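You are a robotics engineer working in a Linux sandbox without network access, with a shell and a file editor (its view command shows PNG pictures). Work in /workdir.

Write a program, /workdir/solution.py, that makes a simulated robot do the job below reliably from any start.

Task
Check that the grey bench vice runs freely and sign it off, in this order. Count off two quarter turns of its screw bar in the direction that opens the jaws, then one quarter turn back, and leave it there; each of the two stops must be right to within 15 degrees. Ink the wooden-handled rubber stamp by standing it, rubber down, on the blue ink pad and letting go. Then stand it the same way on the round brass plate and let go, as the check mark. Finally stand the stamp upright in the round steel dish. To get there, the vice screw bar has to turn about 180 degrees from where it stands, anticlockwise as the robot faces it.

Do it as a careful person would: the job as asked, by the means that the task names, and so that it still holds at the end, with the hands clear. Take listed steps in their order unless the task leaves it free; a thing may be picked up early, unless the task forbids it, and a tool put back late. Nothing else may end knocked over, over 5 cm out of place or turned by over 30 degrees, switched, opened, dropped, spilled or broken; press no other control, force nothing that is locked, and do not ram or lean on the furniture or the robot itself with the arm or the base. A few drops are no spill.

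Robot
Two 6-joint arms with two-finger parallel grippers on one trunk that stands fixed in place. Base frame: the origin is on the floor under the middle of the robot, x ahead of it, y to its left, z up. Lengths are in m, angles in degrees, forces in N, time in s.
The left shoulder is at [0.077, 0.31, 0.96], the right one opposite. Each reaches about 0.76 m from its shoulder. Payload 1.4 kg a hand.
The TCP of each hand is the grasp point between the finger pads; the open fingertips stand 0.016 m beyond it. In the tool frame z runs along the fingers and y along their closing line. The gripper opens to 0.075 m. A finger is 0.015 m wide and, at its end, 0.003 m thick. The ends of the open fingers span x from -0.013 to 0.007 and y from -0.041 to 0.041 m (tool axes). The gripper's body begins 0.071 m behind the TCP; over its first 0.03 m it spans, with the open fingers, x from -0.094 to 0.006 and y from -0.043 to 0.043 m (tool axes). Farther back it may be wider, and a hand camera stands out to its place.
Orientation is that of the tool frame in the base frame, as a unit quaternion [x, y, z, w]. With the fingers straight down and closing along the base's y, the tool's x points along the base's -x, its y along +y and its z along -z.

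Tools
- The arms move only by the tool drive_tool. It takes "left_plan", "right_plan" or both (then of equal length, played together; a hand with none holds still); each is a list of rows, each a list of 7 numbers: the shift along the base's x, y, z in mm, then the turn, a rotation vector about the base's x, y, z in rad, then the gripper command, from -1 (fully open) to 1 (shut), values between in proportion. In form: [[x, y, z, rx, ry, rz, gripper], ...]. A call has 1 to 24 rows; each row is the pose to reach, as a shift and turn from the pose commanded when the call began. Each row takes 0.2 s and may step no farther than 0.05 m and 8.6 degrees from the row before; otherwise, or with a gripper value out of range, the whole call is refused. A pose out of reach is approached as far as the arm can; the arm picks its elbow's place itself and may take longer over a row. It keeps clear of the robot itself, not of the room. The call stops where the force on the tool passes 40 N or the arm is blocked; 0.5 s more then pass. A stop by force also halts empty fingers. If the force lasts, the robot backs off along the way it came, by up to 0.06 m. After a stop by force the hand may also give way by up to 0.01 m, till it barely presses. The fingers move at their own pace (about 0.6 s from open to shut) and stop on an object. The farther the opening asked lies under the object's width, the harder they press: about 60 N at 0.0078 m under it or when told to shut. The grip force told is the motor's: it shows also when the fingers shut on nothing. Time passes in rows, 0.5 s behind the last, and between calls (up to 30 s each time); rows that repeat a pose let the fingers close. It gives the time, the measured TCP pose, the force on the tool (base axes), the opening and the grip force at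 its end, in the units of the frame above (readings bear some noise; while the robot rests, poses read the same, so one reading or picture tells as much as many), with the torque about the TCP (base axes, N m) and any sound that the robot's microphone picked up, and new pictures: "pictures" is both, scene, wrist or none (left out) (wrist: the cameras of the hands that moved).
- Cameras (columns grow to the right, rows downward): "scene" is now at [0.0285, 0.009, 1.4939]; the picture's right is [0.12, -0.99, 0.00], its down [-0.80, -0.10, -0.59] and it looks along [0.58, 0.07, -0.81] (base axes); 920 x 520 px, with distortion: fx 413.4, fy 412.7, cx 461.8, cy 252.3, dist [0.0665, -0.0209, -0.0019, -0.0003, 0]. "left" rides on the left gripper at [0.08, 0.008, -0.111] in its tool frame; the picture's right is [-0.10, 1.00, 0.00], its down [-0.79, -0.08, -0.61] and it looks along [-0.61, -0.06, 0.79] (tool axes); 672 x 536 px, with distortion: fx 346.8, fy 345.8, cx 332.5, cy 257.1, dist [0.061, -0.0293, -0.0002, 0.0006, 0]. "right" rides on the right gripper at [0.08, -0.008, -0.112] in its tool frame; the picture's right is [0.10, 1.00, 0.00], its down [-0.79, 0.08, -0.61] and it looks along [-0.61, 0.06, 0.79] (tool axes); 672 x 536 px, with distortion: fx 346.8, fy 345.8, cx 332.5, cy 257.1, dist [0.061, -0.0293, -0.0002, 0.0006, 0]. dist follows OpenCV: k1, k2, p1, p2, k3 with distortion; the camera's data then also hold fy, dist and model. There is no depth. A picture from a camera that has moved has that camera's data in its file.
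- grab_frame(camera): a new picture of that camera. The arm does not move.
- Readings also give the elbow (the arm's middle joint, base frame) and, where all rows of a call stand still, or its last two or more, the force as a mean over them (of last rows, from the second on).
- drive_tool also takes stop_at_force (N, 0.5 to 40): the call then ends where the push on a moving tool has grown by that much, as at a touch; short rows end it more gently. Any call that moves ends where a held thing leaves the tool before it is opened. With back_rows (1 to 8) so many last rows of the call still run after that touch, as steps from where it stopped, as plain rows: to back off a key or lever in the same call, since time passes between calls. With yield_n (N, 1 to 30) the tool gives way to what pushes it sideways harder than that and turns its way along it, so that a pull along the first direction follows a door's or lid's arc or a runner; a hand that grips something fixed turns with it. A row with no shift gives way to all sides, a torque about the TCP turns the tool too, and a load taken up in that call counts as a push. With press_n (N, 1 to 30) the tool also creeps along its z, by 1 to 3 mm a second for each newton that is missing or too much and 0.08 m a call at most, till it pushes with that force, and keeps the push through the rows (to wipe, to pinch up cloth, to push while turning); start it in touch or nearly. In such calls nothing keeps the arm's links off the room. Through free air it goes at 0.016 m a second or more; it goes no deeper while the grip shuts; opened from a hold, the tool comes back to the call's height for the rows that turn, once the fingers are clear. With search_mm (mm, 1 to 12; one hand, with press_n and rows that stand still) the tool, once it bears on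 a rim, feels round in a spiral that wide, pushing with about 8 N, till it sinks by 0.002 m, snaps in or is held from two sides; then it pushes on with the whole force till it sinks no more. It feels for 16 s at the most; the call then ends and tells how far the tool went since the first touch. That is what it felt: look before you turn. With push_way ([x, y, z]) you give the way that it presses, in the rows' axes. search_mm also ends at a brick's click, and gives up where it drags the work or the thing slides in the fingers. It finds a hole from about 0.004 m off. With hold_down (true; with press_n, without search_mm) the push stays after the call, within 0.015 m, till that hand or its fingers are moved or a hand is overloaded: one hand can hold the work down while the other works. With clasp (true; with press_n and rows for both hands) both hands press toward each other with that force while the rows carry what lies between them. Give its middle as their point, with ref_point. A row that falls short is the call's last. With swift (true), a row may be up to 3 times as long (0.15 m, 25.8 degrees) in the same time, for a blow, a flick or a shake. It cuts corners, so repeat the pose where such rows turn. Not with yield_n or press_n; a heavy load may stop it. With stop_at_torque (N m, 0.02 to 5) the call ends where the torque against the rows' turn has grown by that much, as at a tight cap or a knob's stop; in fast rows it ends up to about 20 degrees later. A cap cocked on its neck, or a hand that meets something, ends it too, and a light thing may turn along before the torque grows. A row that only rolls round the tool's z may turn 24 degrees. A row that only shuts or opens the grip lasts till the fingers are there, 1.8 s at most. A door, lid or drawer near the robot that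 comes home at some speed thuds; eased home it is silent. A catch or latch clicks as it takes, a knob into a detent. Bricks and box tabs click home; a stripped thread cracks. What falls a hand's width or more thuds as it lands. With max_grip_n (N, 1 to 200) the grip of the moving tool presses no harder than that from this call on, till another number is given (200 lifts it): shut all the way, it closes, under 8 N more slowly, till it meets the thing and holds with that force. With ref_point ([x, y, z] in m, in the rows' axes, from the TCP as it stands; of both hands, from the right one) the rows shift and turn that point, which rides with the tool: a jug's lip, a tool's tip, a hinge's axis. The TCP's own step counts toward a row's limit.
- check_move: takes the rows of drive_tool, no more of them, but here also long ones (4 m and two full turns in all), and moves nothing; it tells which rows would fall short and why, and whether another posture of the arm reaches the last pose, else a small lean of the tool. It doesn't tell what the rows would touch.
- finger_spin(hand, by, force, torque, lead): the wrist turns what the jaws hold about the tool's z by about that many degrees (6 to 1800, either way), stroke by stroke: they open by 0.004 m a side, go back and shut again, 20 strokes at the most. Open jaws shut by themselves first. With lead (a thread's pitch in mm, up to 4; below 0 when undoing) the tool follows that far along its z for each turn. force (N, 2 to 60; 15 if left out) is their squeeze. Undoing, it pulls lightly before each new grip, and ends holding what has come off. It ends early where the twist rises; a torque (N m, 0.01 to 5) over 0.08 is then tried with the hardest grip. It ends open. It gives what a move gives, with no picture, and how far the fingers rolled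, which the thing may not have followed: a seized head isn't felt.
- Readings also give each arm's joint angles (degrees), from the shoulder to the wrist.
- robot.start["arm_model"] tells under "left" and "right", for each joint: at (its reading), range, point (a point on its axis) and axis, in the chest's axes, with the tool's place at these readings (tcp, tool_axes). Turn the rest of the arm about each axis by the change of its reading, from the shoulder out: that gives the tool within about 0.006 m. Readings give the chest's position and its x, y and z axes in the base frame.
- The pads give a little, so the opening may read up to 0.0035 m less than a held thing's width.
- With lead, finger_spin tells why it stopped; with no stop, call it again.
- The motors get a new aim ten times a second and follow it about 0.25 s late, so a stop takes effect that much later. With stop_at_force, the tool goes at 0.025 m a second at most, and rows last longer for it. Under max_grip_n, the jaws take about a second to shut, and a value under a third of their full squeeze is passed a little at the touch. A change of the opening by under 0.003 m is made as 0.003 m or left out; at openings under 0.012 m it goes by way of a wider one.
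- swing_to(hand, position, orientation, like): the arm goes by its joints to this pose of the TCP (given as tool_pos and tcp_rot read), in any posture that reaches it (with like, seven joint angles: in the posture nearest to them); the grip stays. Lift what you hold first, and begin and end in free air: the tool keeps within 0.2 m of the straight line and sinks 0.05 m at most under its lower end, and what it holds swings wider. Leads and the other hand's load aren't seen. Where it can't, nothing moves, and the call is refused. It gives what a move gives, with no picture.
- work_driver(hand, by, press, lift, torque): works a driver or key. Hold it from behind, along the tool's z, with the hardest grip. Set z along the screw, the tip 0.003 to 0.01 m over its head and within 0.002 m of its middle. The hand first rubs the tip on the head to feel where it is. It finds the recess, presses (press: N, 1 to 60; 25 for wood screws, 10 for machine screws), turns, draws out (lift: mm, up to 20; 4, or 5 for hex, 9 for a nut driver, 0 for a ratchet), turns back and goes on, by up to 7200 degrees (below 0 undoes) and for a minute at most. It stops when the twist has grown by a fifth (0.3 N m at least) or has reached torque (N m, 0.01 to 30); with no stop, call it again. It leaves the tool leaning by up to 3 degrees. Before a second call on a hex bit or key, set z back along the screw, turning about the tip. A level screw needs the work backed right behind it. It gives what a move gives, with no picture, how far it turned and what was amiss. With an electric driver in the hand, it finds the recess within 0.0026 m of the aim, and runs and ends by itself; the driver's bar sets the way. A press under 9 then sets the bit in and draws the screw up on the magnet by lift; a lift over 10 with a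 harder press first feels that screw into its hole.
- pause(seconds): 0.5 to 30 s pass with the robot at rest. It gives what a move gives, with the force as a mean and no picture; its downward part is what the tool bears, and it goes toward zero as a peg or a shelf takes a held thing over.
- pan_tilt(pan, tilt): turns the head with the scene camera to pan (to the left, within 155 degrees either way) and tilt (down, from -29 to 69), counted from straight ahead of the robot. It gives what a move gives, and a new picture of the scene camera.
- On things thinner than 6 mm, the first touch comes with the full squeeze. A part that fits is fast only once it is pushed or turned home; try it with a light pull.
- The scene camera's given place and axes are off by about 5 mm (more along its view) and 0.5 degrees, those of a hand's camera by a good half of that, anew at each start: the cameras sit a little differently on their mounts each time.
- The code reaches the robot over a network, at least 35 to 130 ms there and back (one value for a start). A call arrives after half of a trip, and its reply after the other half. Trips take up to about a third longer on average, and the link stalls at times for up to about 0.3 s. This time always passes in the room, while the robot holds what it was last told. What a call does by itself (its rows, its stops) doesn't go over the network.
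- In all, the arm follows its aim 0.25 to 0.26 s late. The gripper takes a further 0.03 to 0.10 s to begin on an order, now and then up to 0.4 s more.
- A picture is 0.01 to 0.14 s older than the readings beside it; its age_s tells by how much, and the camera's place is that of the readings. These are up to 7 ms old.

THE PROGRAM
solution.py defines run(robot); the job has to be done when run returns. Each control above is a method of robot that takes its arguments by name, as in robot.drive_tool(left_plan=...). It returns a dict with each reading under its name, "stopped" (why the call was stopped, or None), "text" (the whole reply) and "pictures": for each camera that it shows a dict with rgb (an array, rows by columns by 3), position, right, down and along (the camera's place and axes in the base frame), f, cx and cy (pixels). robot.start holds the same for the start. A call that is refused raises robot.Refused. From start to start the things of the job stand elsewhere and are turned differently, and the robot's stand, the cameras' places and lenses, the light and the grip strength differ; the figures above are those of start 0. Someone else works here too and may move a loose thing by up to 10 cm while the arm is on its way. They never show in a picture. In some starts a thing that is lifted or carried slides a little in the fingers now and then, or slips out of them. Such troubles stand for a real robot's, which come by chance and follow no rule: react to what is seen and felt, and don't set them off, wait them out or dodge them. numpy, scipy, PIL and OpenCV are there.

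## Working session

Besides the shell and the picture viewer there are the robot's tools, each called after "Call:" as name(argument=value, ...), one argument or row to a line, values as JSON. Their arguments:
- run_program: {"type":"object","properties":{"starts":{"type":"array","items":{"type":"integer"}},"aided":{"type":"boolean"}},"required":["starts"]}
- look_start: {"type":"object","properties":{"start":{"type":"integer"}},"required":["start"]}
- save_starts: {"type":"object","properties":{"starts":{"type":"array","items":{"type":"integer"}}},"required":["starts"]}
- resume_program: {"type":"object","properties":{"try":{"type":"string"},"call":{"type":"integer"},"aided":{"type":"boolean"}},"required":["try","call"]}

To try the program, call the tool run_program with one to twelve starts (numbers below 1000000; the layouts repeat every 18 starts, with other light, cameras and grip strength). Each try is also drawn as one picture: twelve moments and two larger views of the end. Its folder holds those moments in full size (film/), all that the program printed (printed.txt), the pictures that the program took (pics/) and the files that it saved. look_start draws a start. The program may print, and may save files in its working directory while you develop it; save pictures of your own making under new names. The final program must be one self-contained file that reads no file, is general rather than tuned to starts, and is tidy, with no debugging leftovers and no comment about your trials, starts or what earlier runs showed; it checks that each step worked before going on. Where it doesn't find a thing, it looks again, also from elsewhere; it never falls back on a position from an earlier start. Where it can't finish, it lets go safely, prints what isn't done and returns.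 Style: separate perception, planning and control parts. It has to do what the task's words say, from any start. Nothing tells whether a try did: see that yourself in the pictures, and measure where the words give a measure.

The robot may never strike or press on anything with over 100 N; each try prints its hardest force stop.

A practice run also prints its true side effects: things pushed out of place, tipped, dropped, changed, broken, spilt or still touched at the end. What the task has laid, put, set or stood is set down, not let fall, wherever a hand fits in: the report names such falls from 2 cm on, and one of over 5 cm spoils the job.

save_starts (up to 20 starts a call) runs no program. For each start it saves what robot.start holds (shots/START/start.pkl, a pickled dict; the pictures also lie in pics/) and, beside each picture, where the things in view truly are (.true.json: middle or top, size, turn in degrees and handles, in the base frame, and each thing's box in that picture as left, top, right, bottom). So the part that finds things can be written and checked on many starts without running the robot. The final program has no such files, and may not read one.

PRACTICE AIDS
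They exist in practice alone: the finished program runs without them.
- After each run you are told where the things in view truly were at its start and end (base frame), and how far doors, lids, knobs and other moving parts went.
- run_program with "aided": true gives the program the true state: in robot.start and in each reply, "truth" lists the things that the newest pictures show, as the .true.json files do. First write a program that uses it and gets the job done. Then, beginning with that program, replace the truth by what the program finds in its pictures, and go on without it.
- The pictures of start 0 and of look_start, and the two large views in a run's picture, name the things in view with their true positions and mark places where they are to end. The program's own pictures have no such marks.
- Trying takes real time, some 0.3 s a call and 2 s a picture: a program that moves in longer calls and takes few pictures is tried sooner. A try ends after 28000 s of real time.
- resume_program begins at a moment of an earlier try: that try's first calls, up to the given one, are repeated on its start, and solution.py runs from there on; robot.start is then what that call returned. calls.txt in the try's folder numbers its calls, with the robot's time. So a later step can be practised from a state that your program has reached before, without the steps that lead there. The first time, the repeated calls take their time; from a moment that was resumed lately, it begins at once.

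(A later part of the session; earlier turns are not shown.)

Call:
run_program(
  starts=[2,4,7,8,12,17],
  aided=true,
)

```text
start 2: the program ran to its end; ended at 173 s after 136 calls; force stops 2, the hardest at 46 N; side effects: none; picture: runs/006_start2/film.png
truly, at the start (base frame, m): vice screw bar middle [0.375, 0.21, 0.896], turned to -0.0 degrees (shut 0.0, open 200.0); rubber stamp middle [0.654, -0.11, 0.889], turned 178.0 degrees; ink pad top [0.524, 0.037, 0.864], turned -63.0 degrees; brass blanking plate middle [0.482, -0.108, 0.854], turned 167.0 degrees; steel parts dish middle [0.591, -0.286, 0.871], turned 77.0 degrees; vice jaw middle [0.45, 0.21, 0.92], slid to -0.0 (shut 0.0, open 0.08); pipe stub middle [0.765, -0.34, 0.913], turned -90.0 degrees; ink pad middle [0.556, 0.054, 0.858], turned -63.0 degrees; pipe stub middle [0.765, -0.38, 0.913], turned -105.0 degrees; pipe stand middle [0.765, -0.4, 0.867], turned -90.0 degrees; pipe stub middle [0.765, -0.42, 0.913], turned -120.0 degrees; pipe stub middle [0.765, -0.46, 0.913], turned -135.0 degrees; blue test piece middle [0.8, -0.21, 0.921], turned -50.0 degrees; steel tray middle [0.8, -0.15, 0.862], turned -92.0 degrees; red test piece middle [0.8, -0.15, 0.921], turned -70.0 degrees; stop end middle [0.763, -0.553, 0.873], turned -90.0 degrees
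truly, at the end (base frame, m): vice screw bar middle [0.373, 0.21, 0.896], turned to 118.4 degrees (shut 0.0, open 200.0); rubber stamp middle [0.592, -0.286, 0.903], turned 113.0 degrees; ink pad top [0.524, 0.037, 0.864], turned -63.0 degrees; brass blanking plate middle [0.482, -0.108, 0.854], turned 167.0 degrees; steel parts dish middle [0.591, -0.286, 0.871], turned 77.0 degrees; vice jaw middle [0.448, 0.21, 0.92], slid to 0.002 (shut 0.0, open 0.08)
truly, parts that move: vice screw bar turns from 0 (shut) to 200 (open) degrees: -0 at the start, -0 to 124.8 on the way, 118.4 at the end; vice jaw slides from 0 (shut) to 80 (open) mm: -0 at the start, -0 to 2.1 on the way, 2 at the end; kitchen scale tare button slides from 0 (shut) to 2 (open) mm: -0 at the start, -0 to -0 on the way, -0 at the end; crimper power switch turns from 0 (shut) to 60 (open) degrees: 0 at the start, 0 to 0 on the way, 0 at the end
0006 0.0005 0.0028] [ 0.0021  0.0002 -0.0024] [0.6, 0.8, 1.5]
  down [0.0015 0.0009 0.0001] [ 0.0021  0.0002 -0.0064] [0.5, 0.3, 0.8]
  down [0.0036 0.0027 0.0001] [ 0.0021  0.0002 -0.0104] [2.8, 2.0, 2.6]
  opened [ 0.003   0.0017 -0.003 ]
after_pad right t None {'centre': [0.532, 0.041, 0.903], 'yaw': 118.0, 'tilt': 0, 'foot_top_z': [0.864, 0.942]}
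survey scene t None {'centre': [0.532, 0.041, 0.903], 'yaw': 118.0, 'tilt': 0, 'foot_top_z': [0.864, 0.942]}
pre right t None {'centre': [0.532, 0.041, 0.903], 'yaw': 118.0, 'tilt': 0, 'foot_top_z': [0.864, 0.942]}
settle 0.004293973836387235
around right t None {'centre': [0.532, 0.041, 0.903], 'yaw': 118.0, 'tilt': 0, 'foot_top_z': [0.864, 0.942]}
gap 0.0289 56.3
gap 0.0289
hover_plate right t None {'centre': [0.48, -0.102, 0.931], 'yaw': 118.0, 'tilt': 1, 'foot_top_z': [0.892, 0.97]}
gap 0.0289
settle 0.0013501869685349933
low_plate right t None {'centre': [0.482, -0.107, 0.918], 'yaw': 118.0, 'tilt': 1, 'foot_top_z': [0.879, 0.958]}
  down [-0.0012 -0.0016  0.0039] [ 0.0014 -0.0016  0.0009] [-0.7, 0.2, 2.6]
  down [-0.0016 -0.0016 -0.0001] [ 0.0014 -0.0016 -0.0031] [-0.4, 0.4, 1.3]
  down [-0.0015 -0.0014 -0.0037] [ 0.0014 -0.0016 -0.0071] [0.7, 0.7, 1.9]
  opened [-0.0016 -0.0015 -0.0038]
after_plate right t None {'centre': [0.482, -0.108, 0.898], 'yaw': 118.0, 'tilt': 0, 'foot_top_z': [0.859, 0.937]}
survey scene t None {'centre': [0.482, -0.108, 0.898], 'yaw': 118.0, 'tilt': 0, 'foot_top_z': [0.859, 0.937]}
pre right t None {'centre': [0.482, -0.108, 0.898], 'yaw': 118.0, 'tilt': 0, 'foot_top_z': [0.859, 0.937]}
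settle 0.0014205499540603911
around right t None {'centre': [0.482, -0.108, 0.898], 'yaw': 118.0, 'tilt': 0, 'foot_top_z': [0.859, 0.937]}
gap 0.0296 55.8
gap 0.0296
hover_dish right t None {'centre': [0.587, -0.286, 0.969], 'yaw': 113.0, 'tilt': 0, 'foot_top_z': [0.93, 1.008]}
gap 0.0292
settle 0.0016769191037149403
low_dish right t None {'centre': [0.591, -0.286, 0.917], 'yaw': 113.0, 'tilt': 0, 'foot_top_z': [0.878, 0.957]}
  down [0.0027 0.0006 0.0079] [0.004  0.001  0.0027] [-0.9, 0.2, 1.7]
  down [0.003  0.0007 0.0043] [ 0.004   0.001  -0.0013] [2.4, 0.4, 1.3]
  down [ 0.0019  0.0017 -0.0006] [ 0.004   0.001  -0.0053] [6.0, -0.8, 1.7]
  opened [ 0.0017  0.001  -0.0012]
after_dish right t None {'centre': [0.592, -0.286, 0.903], 'yaw': 113.0, 'tilt': 0, 'foot_top_z': [0.864, 0.942]}
survey scene t None {'centre': [0.592, -0.286, 0.903], 'yaw': 113.0, 'tilt': 0, 'foot_top_z': [0.864, 0.942]}

start 4: the program ran to its end; ended at 133 s after 107 calls; force stops 0; side effects: none; picture: runs/006_start4/film.png
truly, at the start (base frame, m): vice screw bar middle [0.375, 0.21, 0.896], turned to 0.0 degrees (shut 0.0, open 200.0); rubber stamp middle [0.656, -0.2, 0.889], turned -32.0 degrees; ink pad top [0.536, -0.006, 0.864], turned -47.0 degrees; brass blanking plate middle [0.532, -0.138, 0.854], turned -91.0 degrees; steel parts dish middle [0.612, -0.404, 0.871], turned -167.0 degrees; vice jaw middle [0.45, 0.21, 0.92], slid to 0.0 (shut 0.0, open 0.08); ink pad middle [0.563, 0.019, 0.858], turned -47.0 degrees; pipe stub middle [0.765, -0.34, 0.913], turned -90.0 degrees; pipe stub middle [0.765, -0.38, 0.913], turned -105.0 degrees; pipe stand middle [0.765, -0.4, 0.867], turned -90.0 degrees; pipe stub middle [0.765, -0.42, 0.913], turned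 -120.0 degrees; pipe stub middle [0.765, -0.46, 0.913], turned -135.0 degrees; blue test piece middle [0.8, -0.21, 0.921], turned -50.0 degrees; steel tray middle [0.8, -0.15, 0.862], turned -92.0 degrees; red test piece middle [0.8, -0.15, 0.921], turned -70.0 degrees; stop end middle [0.763, -0.553, 0.873], turned -90.0 degrees
truly, at the end (base frame, m): vice screw bar middle [0.373, 0.21, 0.896], turned to 92.0 degrees (shut 0.0, open 200.0); rubber stamp middle [0.615, -0.402, 0.903], turned -61.0 degrees; ink pad top [0.536, -0.006, 0.864], turned -47.0 degrees; brass blanking plate middle [0.532, -0.138, 0.854], turned -91.0 degrees; steel parts dish middle [0.612, -0.404, 0.871], turned -167.0 degrees; vice jaw middle [0.448, 0.21, 0.92], slid to 0.0015 (shut 0.0, open 0.08)
truly, parts that move: vice screw bar turns from 0 (shut) to 200 (open) degrees: 0 at the start, 0 to 179.2 on the way, 92 at the end; vice jaw slides from 0 (shut) to 80 (open) mm: 0 at the start, 0 to 3 on the way, 1.5 at the end; kitchen scale tare button slides from 0 (shut) to 2 (open) mm: -0 at the start, -0 to -0 on the way, -0 at the end; crimper power switch turns from 0 (shut) to 60 (open) degrees: 0 at the start, 0 to 0 on the way, 0 at the end
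75, 0.954]}
  down [0.0011 0.0011 0.0072] [ 0.0037 -0.      0.0025] [0.6, 0.8, 1.5]
  down [0.0011 0.0011 0.0026] [ 0.0037 -0.     -0.0015] [0.6, 0.6, 1.8]
  down [0.0029 0.0022 0.0006] [ 0.0037 -0.     -0.0055] [-2.0, -1.6, 1.4]
  opened [ 0.0028  0.0014 -0.    ]
after_pad right t None {'centre': [0.538, 0.0, 0.903], 'yaw': -46.0, 'tilt': 0, 'foot_top_z': [0.864, 0.942]}
survey scene t None {'centre': [0.538, 0.0, 0.903], 'yaw': -46.0, 'tilt': 0, 'foot_top_z': [0.864, 0.942]}
pre right t None {'centre': [0.538, 0.0, 0.903], 'yaw': -46.0, 'tilt': 0, 'foot_top_z': [0.864, 0.942]}
settle 0.0024378220690059065
around right t None {'centre': [0.538, 0.0, 0.903], 'yaw': -46.0, 'tilt': 0, 'foot_top_z': [0.864, 0.942]}
gap 0.0292 58.8
gap 0.0292
hover_plate right t None {'centre': [0.529, -0.137, 0.926], 'yaw': -46.0, 'tilt': 2, 'foot_top_z': [0.886, 0.966]}
gap 0.0292
settle 0.0006306418704756571
low_plate right t None {'centre': [0.529, -0.137, 0.913], 'yaw': -46.0, 'tilt': 1, 'foot_top_z': [0.874, 0.953]}
  down [0.0012 0.0004 0.0099] [0.0023 0.001  0.0082] [2.5, 0.8, 2.2]
  down [0.0006 0.0004 0.0072] [0.0023 0.001  0.0042] [0.5, 0.3, 0.3]
  down [0.0006 0.0003 0.0039] [0.0023 0.001  0.0002] [0.7, 0.3, 1.5]
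  opened [0.0011 0.0012 0.0041]
after_plate right t None {'centre': [0.528, -0.133, 0.898], 'yaw': -46.0, 'tilt': 0, 'foot_top_z': [0.859, 0.937]}
survey scene t None {'centre': [0.528, -0.133, 0.898], 'yaw': -46.0, 'tilt': 0, 'foot_top_z': [0.859, 0.937]}
pre right t None {'centre': [0.528, -0.133, 0.898], 'yaw': -46.0, 'tilt': 0, 'foot_top_z': [0.859, 0.937]}
settle 0.0010354299213018755
around right t None {'centre': [0.528, -0.133, 0.898], 'yaw': -46.0, 'tilt': 0, 'foot_top_z': [0.859, 0.937]}
gap 0.0294 58.8
gap 0.0294
hover_dish right t None {'centre': [0.612, -0.401, 0.968], 'yaw': -61.0, 'tilt': 1, 'foot_top_z': [0.928, 1.008]}
gap 0.0294
settle 0.0004444323630895921
low_dish right t None {'centre': [0.612, -0.401, 0.915], 'yaw': -61.0, 'tilt': 2, 'foot_top_z': [0.875, 0.954]}
  down [0.0013 0.0002 0.0058] [ 0.0018 -0.0006  0.0014] [2.1, 0.6, 2.1]
  down [0.0009 0.0002 0.0017] [ 0.0018 -0.0006 -0.0026] [1.3, -0.2, 1.0]
  down [ 0.0031 -0.0001 -0.    ] [ 0.0018 -0.0006 -0.0066] [1.9, -0.2, 1.6]
  opened [ 0.0031  0.0003 -0.0005]
after_dish right t None {'centre': [0.615, -0.402, 0.903], 'yaw': -61.0, 'tilt': 0, 'foot_top_z': [0.864, 0.942]}
survey scene t None {'centre': [0.615, -0.402, 0.903], 'yaw': -61.0, 'tilt': 0, 'foot_top_z': [0.864, 0.942]}

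start 7: the program ran to its end; ended at 135 s after 105 calls; force stops 0; side effects: none; picture: runs/006_start7/film.png
truly, at the start (base frame, m): vice screw bar middle [0.325, 0.21, 0.896], turned to 0.0 degrees (shut 0.0, open 200.0); rubber stamp middle [0.619, -0.079, 0.889], turned 149.0 degrees; ink pad top [0.431, 0.001, 0.864], turned -94.0 degrees; brass blanking plate middle [0.5, -0.141, 0.854], turned -16.0 degrees; steel parts dish middle [0.528, -0.32, 0.871], turned 39.0 degrees; vice jaw middle [0.4, 0.21, 0.92], slid to 0.0 (shut 0.0, open 0.08); ink pad middle [0.467, -0.002, 0.858], turned -94.0 degrees; pipe stub middle [0.715, -0.34, 0.913], turned -90.0 degrees; pipe stub middle [0.715, -0.38, 0.913], turned -105.0 degrees; pipe stand middle [0.715, -0.4, 0.867], turned -90.0 degrees; pipe stub middle [0.715, -0.42, 0.913], turned -120.0 degrees; pipe stub middle [0.715, -0.46, 0.913], turned -135.0 degrees; blue test piece middle [0.75, -0.21, 0.921], turned -50.0 degrees; steel tray middle [0.75, -0.15, 0.862], turned -92.0 degrees; red test piece middle [0.75, -0.15, 0.921], turned -70.0 degrees; stop end middle [0.713, -0.553, 0.873], turned -90.0 degrees
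truly, at the end (base frame, m): vice screw bar middle [0.323, 0.21, 0.896], turned to 92.1 degrees (shut 0.0, open 200.0); rubber stamp middle [0.531, -0.32, 0.903], turned 85.0 degrees; ink pad top [0.431, 0.001, 0.864], turned -94.0 degrees; brass blanking plate middle [0.5, -0.141, 0.854], turned -16.0 degrees; steel parts dish middle [0.528, -0.32, 0.871], turned 39.0 degrees; vice jaw middle [0.398, 0.21, 0.92], slid to 0.0015 (shut 0.0, open 0.08)
truly, parts that move: vice screw bar turns from 0 (shut) to 200 (open) degrees: 0 at the start, 0 to 173.9 on the way, 92.1 at the end; vice jaw slides from 0 (shut) to 80 (open) mm: 0 at the start, 0 to 2.9 on the way, 1.5 at the end; kitchen scale tare button slides from 0 (shut) to 2 (open) mm: -0 at the start, -0 to -0 on the way, -0 at the end
0.958]}
  down [0.0007 0.0008 0.0036] [ 0.0023  0.0001 -0.0019] [0.3, 0.5, 2.2]
  down [0.0017 0.0019 0.0015] [ 0.0023  0.0001 -0.0059] [0.3, 0.7, 3.6]
  down [0.0032 0.0035 0.001 ] [ 0.0023  0.0001 -0.0099] [0.7, 1.6, 3.8]
  opened [ 0.002   0.0012 -0.005 ]
after_pad right t None {'centre': [0.441, -0.009, 0.903], 'yaw': 88.0, 'tilt': 0, 'foot_top_z': [0.864, 0.942]}
survey scene t None {'centre': [0.441, -0.009, 0.903], 'yaw': 88.0, 'tilt': 0, 'foot_top_z': [0.864, 0.942]}
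pre right t None {'centre': [0.441, -0.009, 0.903], 'yaw': 88.0, 'tilt': 0, 'foot_top_z': [0.864, 0.942]}
settle 0.0011645850211850855
around right t None {'centre': [0.441, -0.009, 0.903], 'yaw': 88.0, 'tilt': 0, 'foot_top_z': [0.864, 0.942]}
gap 0.029 53.3
gap 0.029
hover_plate right t None {'centre': [0.499, -0.145, 0.924], 'yaw': 89.0, 'tilt': 1, 'foot_top_z': [0.885, 0.964]}
gap 0.0292
settle 0.002168107311153748
low_plate right t None {'centre': [0.503, -0.145, 0.91], 'yaw': 90.0, 'tilt': 1, 'foot_top_z': [0.87, 0.949]}
  down [0.0018 0.0004 0.0056] [0.0027 0.0005 0.0023] [-1.4, -0.2, 1.3]
  down [0.002  0.0003 0.0017] [ 0.0027  0.0005 -0.0017] [-0.2, 0.8, 1.0]
  down [0.0028 0.0006 0.0009] [ 0.0027  0.0005 -0.0057] [0.7, 1.1, 1.4]
  opened [ 0.003   0.0004 -0.0007]
after_plate right t None {'centre': [0.505, -0.144, 0.898], 'yaw': 90.0, 'tilt': 0, 'foot_top_z': [0.859, 0.937]}
survey scene t None {'centre': [0.505, -0.144, 0.898], 'yaw': 90.0, 'tilt': 0, 'foot_top_z': [0.859, 0.937]}
pre right t None {'centre': [0.505, -0.144, 0.898], 'yaw': 90.0, 'tilt': 0, 'foot_top_z': [0.859, 0.937]}
settle 0.0006555501676990947
around right t None {'centre': [0.505, -0.144, 0.898], 'yaw': 90.0, 'tilt': 0, 'foot_top_z': [0.859, 0.937]}
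gap 0.029 52.9
gap 0.029
hover_dish right t None {'centre': [0.528, -0.317, 0.962], 'yaw': 85.0, 'tilt': 1, 'foot_top_z': [0.922, 1.002]}
gap 0.029
settle 0.002019816622495107
low_dish right t None {'centre': [0.53, -0.32, 0.916], 'yaw': 85.0, 'tilt': 1, 'foot_top_z': [0.876, 0.955]}
  down [ 0.0011 -0.0006  0.0068] [ 0.0027 -0.0001  0.0019] [-0.3, -0.3, 1.0]
  down [ 0.0007 -0.0004  0.0026] [ 0.0027 -0.0001 -0.0021] [-0.4, -0.8, 1.3]
  down [ 0.0023 -0.0001  0.0011] [ 0.0027 -0.0001 -0.0061] [0.4, -0.1, 3.3]
  opened [ 0.0022 -0.0002  0.0006]
after_dish right t None {'centre': [0.531, -0.32, 0.903], 'yaw': 85.0, 'tilt': 0, 'foot_top_z': [0.864, 0.942]}
survey scene t None {'centre': [0.531, -0.32, 0.903], 'yaw': 85.0, 'tilt': 0, 'foot_top_z': [0.864, 0.942]}

start 8: the program ran to its end; ended at 140 s after 108 calls; force stops 0; side effects: none; picture: runs/006_start8/film.png
truly, at the start (base frame, m): vice screw bar middle [0.325, 0.16, 0.896], turned to 0.0 degrees (shut 0.0, open 200.0); rubber stamp middle [0.599, -0.179, 0.889], turned -156.0 degrees; ink pad top [0.44, -0.026, 0.864], turned -92.0 degrees; brass blanking plate middle [0.447, -0.179, 0.854], turned 101.0 degrees; steel parts dish middle [0.581, -0.423, 0.871], turned -3.0 degrees; vice jaw middle [0.4, 0.16, 0.92], slid to 0.0 (shut 0.0, open 0.08); ink pad middle [0.476, -0.027, 0.858], turned -92.0 degrees; pipe stub middle [0.715, -0.39, 0.913], turned -90.0 degrees; pipe stub middle [0.715, -0.43, 0.913], turned -105.0 degrees; pipe stand middle [0.715, -0.45, 0.867], turned -90.0 degrees; blue test piece middle [0.75, -0.26, 0.921], turned -50.0 degrees; pipe stub middle [0.715, -0.47, 0.913], turned -120.0 degrees; steel tray middle [0.75, -0.2, 0.862], turned -92.0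 degrees; red test piece middle [0.75, -0.2, 0.921], turned -70.0 degrees; kitchen scale tare button middle [0.704, 0.075, 0.869], slid to -0.0 (shut 0.0, open 0.002); pipe stub middle [0.715, -0.51, 0.913], turned -135.0 degrees
truly, at the end (base frame, m): vice screw bar middle [0.323, 0.16, 0.896], turned to 101.8 degrees (shut 0.0, open 200.0); rubber stamp middle [0.585, -0.427, 0.903], turned -109.0 degrees; ink pad top [0.44, -0.026, 0.864], turned -92.0 degrees; brass blanking plate middle [0.447, -0.179, 0.854], turned 101.0 degrees; steel parts dish middle [0.581, -0.423, 0.871], turned -3.0 degrees; vice jaw middle [0.398, 0.16, 0.92], slid to 0.0017 (shut 0.0, open 0.08)
truly, parts that move: vice screw bar turns from 0 (shut) to 200 (open) degrees: 0 at the start, 0 to 173.4 on the way, 101.8 at the end; vice jaw slides from 0 (shut) to 80 (open) mm: 0 at the start, 0 to 2.9 on the way, 1.7 at the end; kitchen scale tare button slides from 0 (shut) to 2 (open) mm: -0 at the start, -0 to -0 on the way, -0 at the end; crimper power switch turns from 0 (shut) to 60 (open) degrees: 0 at the start, 0 to 0 on the way, 0 at the end
0.001  0.001  0.0094] [0.0012 0.0025 0.0065] [0.9, 1.0, 1.7]
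  down [0.001  0.0005 0.0065] [0.0012 0.0025 0.0025] [0.5, -0.1, 0.9]
  down [0.0012 0.0015 0.0046] [ 0.0012  0.0025 -0.0015] [0.6, 0.6, 1.2]
  opened [0.0021 0.0018 0.004 ]
after_pad right t None {'centre': [0.439, -0.018, 0.903], 'yaw': -89.0, 'tilt': 0, 'foot_top_z': [0.864, 0.942]}
survey scene t None {'centre': [0.439, -0.018, 0.903], 'yaw': -89.0, 'tilt': 0, 'foot_top_z': [0.864, 0.942]}
pre right t None {'centre': [0.439, -0.018, 0.903], 'yaw': -89.0, 'tilt': 0, 'foot_top_z': [0.864, 0.942]}
settle 0.0023733401828448667
around right t None {'centre': [0.439, -0.018, 0.903], 'yaw': -89.0, 'tilt': 0, 'foot_top_z': [0.864, 0.942]}
gap 0.0298 54.1
gap 0.0298
hover_plate right t None {'centre': [0.442, -0.173, 0.932], 'yaw': -94.0, 'tilt': 1, 'foot_top_z': [0.892, 0.972]}
gap 0.0298
settle 0.0005828600170226318
low_plate right t None {'centre': [0.443, -0.175, 0.91], 'yaw': -94.0, 'tilt': 1, 'foot_top_z': [0.871, 0.95]}
  down [0.0019 0.0001 0.0074] [0.0029 0.0005 0.0045] [-0.8, 1.7, 2.3]
  down [ 0.0015 -0.0003  0.0026] [0.0029 0.0005 0.0005] [0.3, 0.1, 1.5]
  down [ 0.0017 -0.0002  0.0002] [ 0.0029  0.0005 -0.0035] [0.2, 0.6, 0.4]
  opened [0.003  0.0001 0.0004]
after_plate right t None {'centre': [0.445, -0.175, 0.898], 'yaw': -94.0, 'tilt': 0, 'foot_top_z': [0.859, 0.937]}
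survey scene t None {'centre': [0.445, -0.175, 0.898], 'yaw': -94.0, 'tilt': 0, 'foot_top_z': [0.859, 0.937]}
pre right t None {'centre': [0.445, -0.175, 0.898], 'yaw': -94.0, 'tilt': 0, 'foot_top_z': [0.859, 0.937]}
settle 0.0009439108669295156
around right t None {'centre': [0.445, -0.175, 0.898], 'yaw': -94.0, 'tilt': 0, 'foot_top_z': [0.859, 0.937]}
gap 0.0298 53.3
gap 0.0298
hover_dish right t None {'centre': [0.579, -0.423, 0.963], 'yaw': -109.0, 'tilt': 1, 'foot_top_z': [0.924, 1.003]}
gap 0.0298
settle 0.0012036977597977903
low_dish right t None {'centre': [0.579, -0.425, 0.915], 'yaw': -109.0, 'tilt': 2, 'foot_top_z': [0.875, 0.955]}
  down [ 0.0026 -0.0013  0.0095] [ 0.0038 -0.0018  0.0034] [0.4, -0.1, 1.7]
  down [ 0.002  -0.0014  0.0043] [ 0.0038 -0.0018 -0.0006] [-2.1, 0.7, 1.2]
  down [ 0.0041 -0.0016  0.0011] [ 0.0038 -0.0018 -0.0046] [2.0, 0.0, 0.8]
  opened [ 0.0036 -0.0015 -0.0024]
after_dish right t None {'centre': [0.585, -0.427, 0.903], 'yaw': -109.0, 'tilt': 0, 'foot_top_z': [0.864, 0.942]}
survey scene t None {'centre': [0.585, -0.427, 0.903], 'yaw': -109.0, 'tilt': 0, 'foot_top_z': [0.864, 0.942]}

start 12: the program ran to its end; ended at 181 s after 135 calls; force stops 0; side effects: none; picture: runs/006_start12/film.png
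truly, at the start (base frame, m): vice screw bar middle [0.325, 0.21, 0.896], turned to 0.0 degrees (shut 0.0, open 200.0); rubber stamp middle [0.618, -0.155, 0.889], turned 4.0 degrees; ink pad top [0.588, 0.064, 0.864], turned 132.0 degrees; brass blanking plate middle [0.496, -0.129, 0.854], turned 4.0 degrees; steel parts dish middle [0.477, -0.32, 0.871], turned 122.0 degrees; vice jaw middle [0.4, 0.21, 0.92], slid to 0.0 (shut 0.0, open 0.08); ink pad middle [0.561, 0.04, 0.858], turned 132.0 degrees; pipe stub middle [0.715, -0.34, 0.913], turned -90.0 degrees; pipe stub middle [0.715, -0.38, 0.913], turned -105.0 degrees; pipe stand middle [0.715, -0.4, 0.867], turned -90.0 degrees; pipe stub middle [0.715, -0.42, 0.913], turned -120.0 degrees; kitchen scale tare button middle [0.704, 0.125, 0.869], slid to -0.0 (shut 0.0, open 0.002); pipe stub middle [0.715, -0.46, 0.913], turned -135.0 degrees
truly, at the end (base frame, m): vice screw bar middle [0.323, 0.21, 0.896], turned to 91.2 degrees (shut 0.0, open 200.0); rubber stamp middle [0.481, -0.317, 0.903], turned 91.0 degrees; ink pad top [0.588, 0.064, 0.864], turned 132.0 degrees; brass blanking plate middle [0.496, -0.129, 0.854], turned 4.0 degrees; steel parts dish middle [0.477, -0.32, 0.871], turned 123.0 degrees; vice jaw middle [0.398, 0.21, 0.92], slid to 0.0015 (shut 0.0, open 0.08)
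truly, parts that move: vice screw bar turns from 0 (shut) to 200 (open) degrees: 0 at the start, 0 to 178.8 on the way, 91.2 at the end; vice jaw slides from 0 (shut) to 80 (open) mm: 0 at the start, 0 to 3 on the way, 1.5 at the end; kitchen scale tare button slides from 0 (shut) to 2 (open) mm: -0 at the start, -0 to -0 on the way, -0 at the end; outlet valve turns from 0 (shut) to 90 (open) degrees: 0 at the start, 0 to 0 on the way, 0 at the end
0.0001 0.001  0.0009] [ 0.0016  0.0015 -0.0004] [1.5, -0.8, 0.8]
  down [-0.0002  0.0006 -0.0017] [ 0.0016  0.0015 -0.0044] [0.8, -0.9, 0.9]
  down [ 0.0012 -0.0001 -0.0025] [ 0.0016  0.0015 -0.0084] [1.7, -1.1, 1.9]
  opened [ 0.0021  0.0002 -0.0042]
after_pad left t None {'centre': [0.586, 0.059, 0.903], 'yaw': 132.0, 'tilt': 0, 'foot_top_z': [0.864, 0.942]}
survey scene t None {'centre': [0.586, 0.059, 0.903], 'yaw': 132.0, 'tilt': 0, 'foot_top_z': [0.864, 0.942]}
pre left t None {'centre': [0.586, 0.059, 0.903], 'yaw': 132.0, 'tilt': 0, 'foot_top_z': [0.864, 0.942]}
settle 0.001465509734158803
around left t None {'centre': [0.586, 0.059, 0.903], 'yaw': 132.0, 'tilt': 0, 'foot_top_z': [0.864, 0.942]}
gap 0.0297 59.2
gap 0.0297
hover_plate left t None {'centre': [0.496, -0.129, 0.938], 'yaw': 97.0, 'tilt': 1, 'foot_top_z': [0.898, 0.977]}
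gap 0.0297
settle 0.0009617232117411696
low_plate left t None {'centre': [0.498, -0.131, 0.911], 'yaw': 96.0, 'tilt': 1, 'foot_top_z': [0.872, 0.951]}
  down [0.0013 0.     0.0017] [-0.0001 -0.0021 -0.0049] [0.8, 0.3, 1.5]
  down [ 0.0021 -0.0009 -0.0008] [-0.0001 -0.0021 -0.0089] [4.1, -3.0, 1.8]
  down [ 0.0035 -0.0027 -0.0012] [-0.0001 -0.0021 -0.0129] [1.8, -0.7, 2.5]
  opened [ 0.0028 -0.0024 -0.0038]
after_plate left t None {'centre': [0.501, -0.135, 0.898], 'yaw': 96.0, 'tilt': 0, 'foot_top_z': [0.859, 0.937]}
survey scene t None {'centre': [0.501, -0.135, 0.898], 'yaw': 96.0, 'tilt': 0, 'foot_top_z': [0.859, 0.937]}
pre right t None {'centre': [0.501, -0.135, 0.898], 'yaw': 96.0, 'tilt': 0, 'foot_top_z': [0.859, 0.937]}
settle 0.0012574092187322434
around right t None {'centre': [0.501, -0.135, 0.898], 'yaw': 96.0, 'tilt': 0, 'foot_top_z': [0.859, 0.937]}
gap 0.0288 58.9
gap 0.0288
hover_dish right t None {'centre': [0.478, -0.317, 0.959], 'yaw': 91.0, 'tilt': 2, 'foot_top_z': [0.919, 1.0]}
gap 0.0288
settle 0.0005489607278995964
low_dish right t None {'centre': [0.477, -0.318, 0.915], 'yaw': 91.0, 'tilt': 2, 'foot_top_z': [0.875, 0.955]}
  down [ 0.001  -0.0004  0.0032] [ 0.0009 -0.001  -0.0008] [0.5, 1.2, 1.6]
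  down [ 0.0014 -0.0006  0.0013] [ 0.0009 -0.001  -0.0048] [1.0, 0.4, 1.2]
  down [ 0.0038 -0.0007  0.001 ] [ 0.0009 -0.001  -0.0088] [1.9, 0.9, 4.5]
  opened [ 0.0011 -0.0006 -0.0052]
after_dish right t None {'centre': [0.481, -0.317, 0.903], 'yaw': 91.0, 'tilt': 0, 'foot_top_z': [0.864, 0.942]}
survey scene t None {'centre': [0.481, -0.317, 0.903], 'yaw': 91.0, 'tilt': 0, 'foot_top_z': [0.864, 0.942]}

start 17: the program ran to its end; ended at 147 s after 104 calls; force stops 0; side effects: none; picture: runs/006_start17/film.png
truly, at the start (base frame, m): vice screw bar middle [0.325, 0.21, 0.896], turned to 0.0 degrees (shut 0.0, open 200.0); rubber stamp middle [0.612, -0.06, 0.889], turned -174.0 degrees; ink pad top [0.431, 0.017, 0.864], turned -64.0 degrees; brass blanking plate middle [0.449, -0.152, 0.854], turned 57.0 degrees; steel parts dish middle [0.576, -0.331, 0.871], turned 92.0 degrees; vice jaw middle [0.4, 0.21, 0.92], slid to 0.0 (shut 0.0, open 0.08); pipe stub middle [0.715, -0.34, 0.913], turned -90.0 degrees; pipe stub middle [0.715, -0.38, 0.913], turned -105.0 degrees; ink pad middle [0.464, 0.033, 0.858], turned -64.0 degrees; pipe stand middle [0.715, -0.4, 0.867], turned -90.0 degrees; pipe stub middle [0.715, -0.42, 0.913], turned -120.0 degrees; pipe stub middle [0.715, -0.46, 0.913], turned -135.0 degrees; blue test piece middle [0.75, -0.21, 0.921], turned -50.0 degrees; steel tray middle [0.75, -0.15, 0.862], turned -92.0 degrees; red test piece middle [0.75, -0.15, 0.921], turned -70.0 degrees; stop end middle [0.713, -0.553, 0.873], turned -90.0 degrees
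truly, at the end (base frame, m): vice screw bar middle [0.323, 0.21, 0.896], turned to 90.0 degrees (shut 0.0, open 200.0); rubber stamp middle [0.578, -0.329, 0.903], turned 108.0 degrees; ink pad top [0.431, 0.017, 0.864], turned -64.0 degrees; brass blanking plate middle [0.449, -0.152, 0.854], turned 57.0 degrees; steel parts dish middle [0.576, -0.331, 0.871], turned 92.0 degrees; vice jaw middle [0.398, 0.21, 0.92], slid to 0.0015 (shut 0.0, open 0.08)
truly, parts that move: vice screw bar turns from 0 (shut) to 200 (open) degrees: 0 at the start, 0 to 180.5 on the way, 90 at the end; vice jaw slides from 0 (shut) to 80 (open) mm: 0 at the start, 0 to 3 on the way, 1.5 at the end; kitchen scale tare button slides from 0 (shut) to 2 (open) mm: -0 at the start, -0 to -0 on the way, -0 at the end; crimper power switch turns from 0 (shut) to 60 (open) degrees: 0 at the start, 0 to 0 on the way, 0 at the end
8 0.0025 0.0063] [ 0.0008  0.0007 -0.0011] [2.0, 1.7, 2.4]
  down [0.0031 0.0035 0.006 ] [ 0.0008  0.0007 -0.0051] [2.7, 4.9, 2.4]
  down [0.0041 0.0046 0.0054] [ 0.0008  0.0007 -0.0091] [-1.1, 0.4, 3.1]
  opened [0.0045 0.0046 0.0063]
after_pad right t None {'centre': [0.442, 0.015, 0.903], 'yaw': 115.0, 'tilt': 0, 'foot_top_z': [0.864, 0.942]}
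survey scene t None {'centre': [0.442, 0.015, 0.903], 'yaw': 115.0, 'tilt': 0, 'foot_top_z': [0.864, 0.942]}
pre right t None {'centre': [0.442, 0.015, 0.903], 'yaw': 115.0, 'tilt': 0, 'foot_top_z': [0.864, 0.942]}
settle 0.004490581186531676
around right t None {'centre': [0.442, 0.015, 0.903], 'yaw': 115.0, 'tilt': 0, 'foot_top_z': [0.864, 0.942]}
gap 0.0293 50.9
gap 0.0293
hover_plate right t None {'centre': [0.449, -0.15, 0.938], 'yaw': 114.0, 'tilt': 1, 'foot_top_z': [0.899, 0.978]}
gap 0.0293
settle 0.0005883249796931654
low_plate right t None {'centre': [0.45, -0.151, 0.918], 'yaw': 115.0, 'tilt': 1, 'foot_top_z': [0.879, 0.958]}
  down [-0.0005 -0.0002  0.0034] [ 0.001  -0.0008 -0.0001] [0.0, 1.1, 1.3]
  down [-0.0005 -0.0003 -0.0013] [ 0.001  -0.0008 -0.0041] [0.6, 1.1, 1.9]
  down [-0.0001 -0.0008 -0.0053] [ 0.001  -0.0008 -0.0081] [-1.3, -0.2, 1.3]
  opened [ 0.0011 -0.0009 -0.0048]
after_plate right t None {'centre': [0.449, -0.15, 0.898], 'yaw': 114.0, 'tilt': 0, 'foot_top_z': [0.859, 0.937]}
survey scene t None {'centre': [0.449, -0.15, 0.898], 'yaw': 114.0, 'tilt': 0, 'foot_top_z': [0.859, 0.937]}
pre right t None {'centre': [0.449, -0.15, 0.898], 'yaw': 114.0, 'tilt': 0, 'foot_top_z': [0.859, 0.937]}
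settle 0.000555452194642791
around right t None {'centre': [0.449, -0.15, 0.898], 'yaw': 114.0, 'tilt': 0, 'foot_top_z': [0.859, 0.937]}
gap 0.0296 50.6
gap 0.0296
hover_dish right t None {'centre': [0.578, -0.329, 0.968], 'yaw': 108.0, 'tilt': 1, 'foot_top_z': [0.928, 1.008]}
gap 0.0296
settle 0.0008972464864645615
low_dish right t None {'centre': [0.577, -0.329, 0.918], 'yaw': 108.0, 'tilt': 1, 'foot_top_z': [0.878, 0.957]}
  down [-0.0004  0.0003  0.0036] [ 0.001  -0.0017 -0.001 ] [-0.5, 1.0, 1.3]
  down [-0.0006  0.0005  0.0002] [ 0.001  -0.0017 -0.005 ] [2.3, 0.8, 1.1]
  down [ 0.0005  0.0003 -0.0028] [ 0.001  -0.0017 -0.009 ] [-4.6, 0.8, 1.2]
  opened [ 0.0003  0.0003 -0.0041]
after_dish right t None {'centre': [0.578, -0.329, 0.903], 'yaw': 108.0, 'tilt': 0, 'foot_top_z': [0.864, 0.942]}
survey scene t None {'centre': [0.578, -0.329, 0.903], 'yaw': 108.0, 'tilt': 0, 'foot_top_z': [0.864, 0.942]}
```

```bash
cd /workdir && ls . dev runs && cat dev/a_head.py dev/d_arm.py
```

```text
.:
crop.py
dev
pics
runs
shots
solution.py
start0
summ.py

dev:
a_head.py
c_plan.py
cam.py
d_arm.py
e1.py
e2.py
e3.py
e4.py
kin.py
lib.py
load.py
rec.py
sheet.py
t1.py
t2.py
t3.py
t4.py
t5.py

runs:
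002_start0
003_start0
004_start9
005_start0
005_start5
006_start12
006_start17
006_start2
006_start4
006_start7
006_start8
"""Check the bench vice and sign it off with the rubber stamp.

The vice's screw bar is pinched at one end and cranked half a turn anticlockwise and a
quarter turn back. The stamp is then stood on the ink pad, on the brass plate and in the
steel dish. The head camera finds the things; the hand cameras guide every grasp and
every setting down. Lengths are in metres and angles in degrees, in the base frame.
"""
from dataclasses import dataclass, field, replace

import cv2
import numpy as np
from scipy.ndimage import map_coordinates
from scipy.spatial.transform import Rotation

# ======================================================================================
# The things of the job
# ======================================================================================

BENCH_Z = 0.85
WORK_AREA = ((0.30, 0.84), (-0.62, 0.42))        # x and y limits of the search

HUB_Z = BENCH_Z + 0.046                          # axis of the vice screw
SCREW_PITCH = 0.006
BAR_BALL = 0.076                                 # hub to the middle of an end ball
BENCH_EDGE = 0.065                               # front edge of the bench, behind the bar

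STAMP_BLOCK = (0.031, 0.016, 0.003, 0.019)       # half length, half width, bottom, top
KNOB_Z, KNOB_RADIUS = 0.062, 0.015

PAD_HALF, PAD_Z = (0.048, 0.029), BENCH_Z + 0.014
PLATE_RADIUS, PLATE_Z = 0.050, BENCH_Z + 0.009
DISH_RADIUS, DISH_RIM_Z, DISH_FLOOR_Z = 0.074, BENCH_Z + 0.042, BENCH_Z + 0.014

UP = np.array([0.0, 0.0, 1.0])


class Trouble(Exception):
    """A step did not work; the message says which."""


# ======================================================================================
# Geometry
# ======================================================================================

def unit(v):
    v = np.asarray(v, float)
    return v / np.maximum(np.linalg.norm(v, axis=-1, keepdims=True), 1e-12)


def turn(vector):
    """Rotation matrix of a rotation vector in radians."""
    return Rotation.from_rotvec(vector).as_matrix()


def turn_of(matrix):
    return Rotation.from_matrix(matrix).as_rotvec()


def about(axis, degrees):
    return turn(np.radians(degrees)[..., None] * np.asarray(axis, float))


def wrap(degrees, period=360.0):
    return (degrees + period / 2) % period - period / 2


def tool_axes(heading, tilt):
    """Fingers tilted from straight down toward a heading, their closing line level."""
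    return about(UP, heading) @ about([0, -1, 0], tilt) @ np.diag([-1.0, 1.0, -1.0])


@dataclass(frozen=True)
class Pose:
    """A place p and axes R (as columns). Either may be a stack of several."""
    p: np.ndarray
    R: np.ndarray = field(default_factory=lambda: np.eye(3))

    def __matmul__(self, other):
        return Pose(self.p + self.R @ other.p, self.R @ other.R)

    def inverse(self):
        return Pose(-self.R.T @ self.p, self.R.T)

    def carry(self, points):
        """Points of this frame, in the frame that it stands in."""
        return self.p + np.asarray(points, float) @ self.R.T

    def shifted(self, by):
        return Pose(self.p + by, self.R)

    def backed(self, distance):
        return Pose(self.p - distance * self.R[..., 2], self.R)

    def toward(self, other, share):
        return Pose(self.p + share * (other.p - self.p),
                    turn(share * turn_of(other.R @ self.R.T)) @ self.R)

    @property
    def yaw(self):
        return float(np.degrees(np.arctan2(self.R[1, 0] - self.R[0, 1], self.R[0, 0] + self.R[1, 1])))

    @property
    def lean(self):
        return float(np.degrees(np.arccos(np.clip(self.R[2, 2], -1, 1))))


def standing(x, y, z, yaw=0.0):
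    return Pose(np.array([x, y, z], float), about(UP, yaw))


@dataclass
class Layout:
    """Where the things are. Pad, plate and dish are given by the surface to stand on."""
    vice: Pose = None
    stamp: Pose = None
    pad: Pose = None
    plate: Pose = None
    dish: Pose = None
    bare: np.ndarray = None          # points of the bench with nothing near them


# ======================================================================================
# Control
# ======================================================================================

FULL_GAP = 0.075


class Arm:
    """One arm. Keeps track of the commanded pose, which drive_tool's rows start from."""

    def __init__(self, robot, hand):
        self.robot, self.hand = robot, hand
        self.model = Kinematics(robot.start, hand)
        self.reply = robot.start
        self.aim = self.pose
        self.opening = FULL_GAP

    @property
    def pose(self):
        return Pose(np.array(self.reply[self.hand + "_tool_pos"]),
                    Rotation.from_quat(self.reply[self.hand + "_tcp_rot"]).as_matrix())

    @property
    def gap(self):
        return self.reply[self.hand + "_finger_gap"]

    def follow(self, poses, step=0.04, opening=None, hold=0, **options):
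        """Go through the poses in straight lines. True if nothing cut the move short."""
        if opening is not None:
            self.opening = opening
        way = [self.aim]
        for pose in poses:
            begin = way[-1]
            count = int(np.ceil(max(np.linalg.norm(pose.p - begin.p) / step,
                                    np.linalg.norm(turn_of(pose.R @ begin.R.T)) / (3.3 * step), 1e-6)))
            way += [begin.toward(pose, k / count) for k in range(1, count + 1)]
        way = way[1:] + way[-1:] * hold
        for first in range(0, len(way), 24):
            part = way[first:first + 24]
            rows = [[*(1000 * (pose.p - self.aim.p)).tolist(), *turn_of(pose.R @ self.aim.R.T).tolist(),
                     1 - 2 * self.opening / FULL_GAP] for pose in part]
            self.reply = self.robot.drive_tool(**{self.hand + "_plan": rows}, **options)
            if self.reply["stopped"] or "out of reach" in self.reply["text"]:
                self.aim = self.pose
                return False
            self.aim = part[-1]
        return True

    def settle(self, goal, within=0.0015, tries=4):
        """Take up the sag and the friction of the joints till the readings are at the goal."""
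        for _ in range(tries):
            error = goal.p - self.pose.p
            if np.linalg.norm(error) < within or np.linalg.norm(self.aim.p + error - goal.p) > 0.02:
                break
            if not self.follow([self.aim.shifted(error)], step=0.01):
                break
        return np.linalg.norm(goal.p - self.pose.p)

    def set_fingers(self, opening, **options):
        return self.follow([self.aim], opening=opening, hold=3, **options)
```

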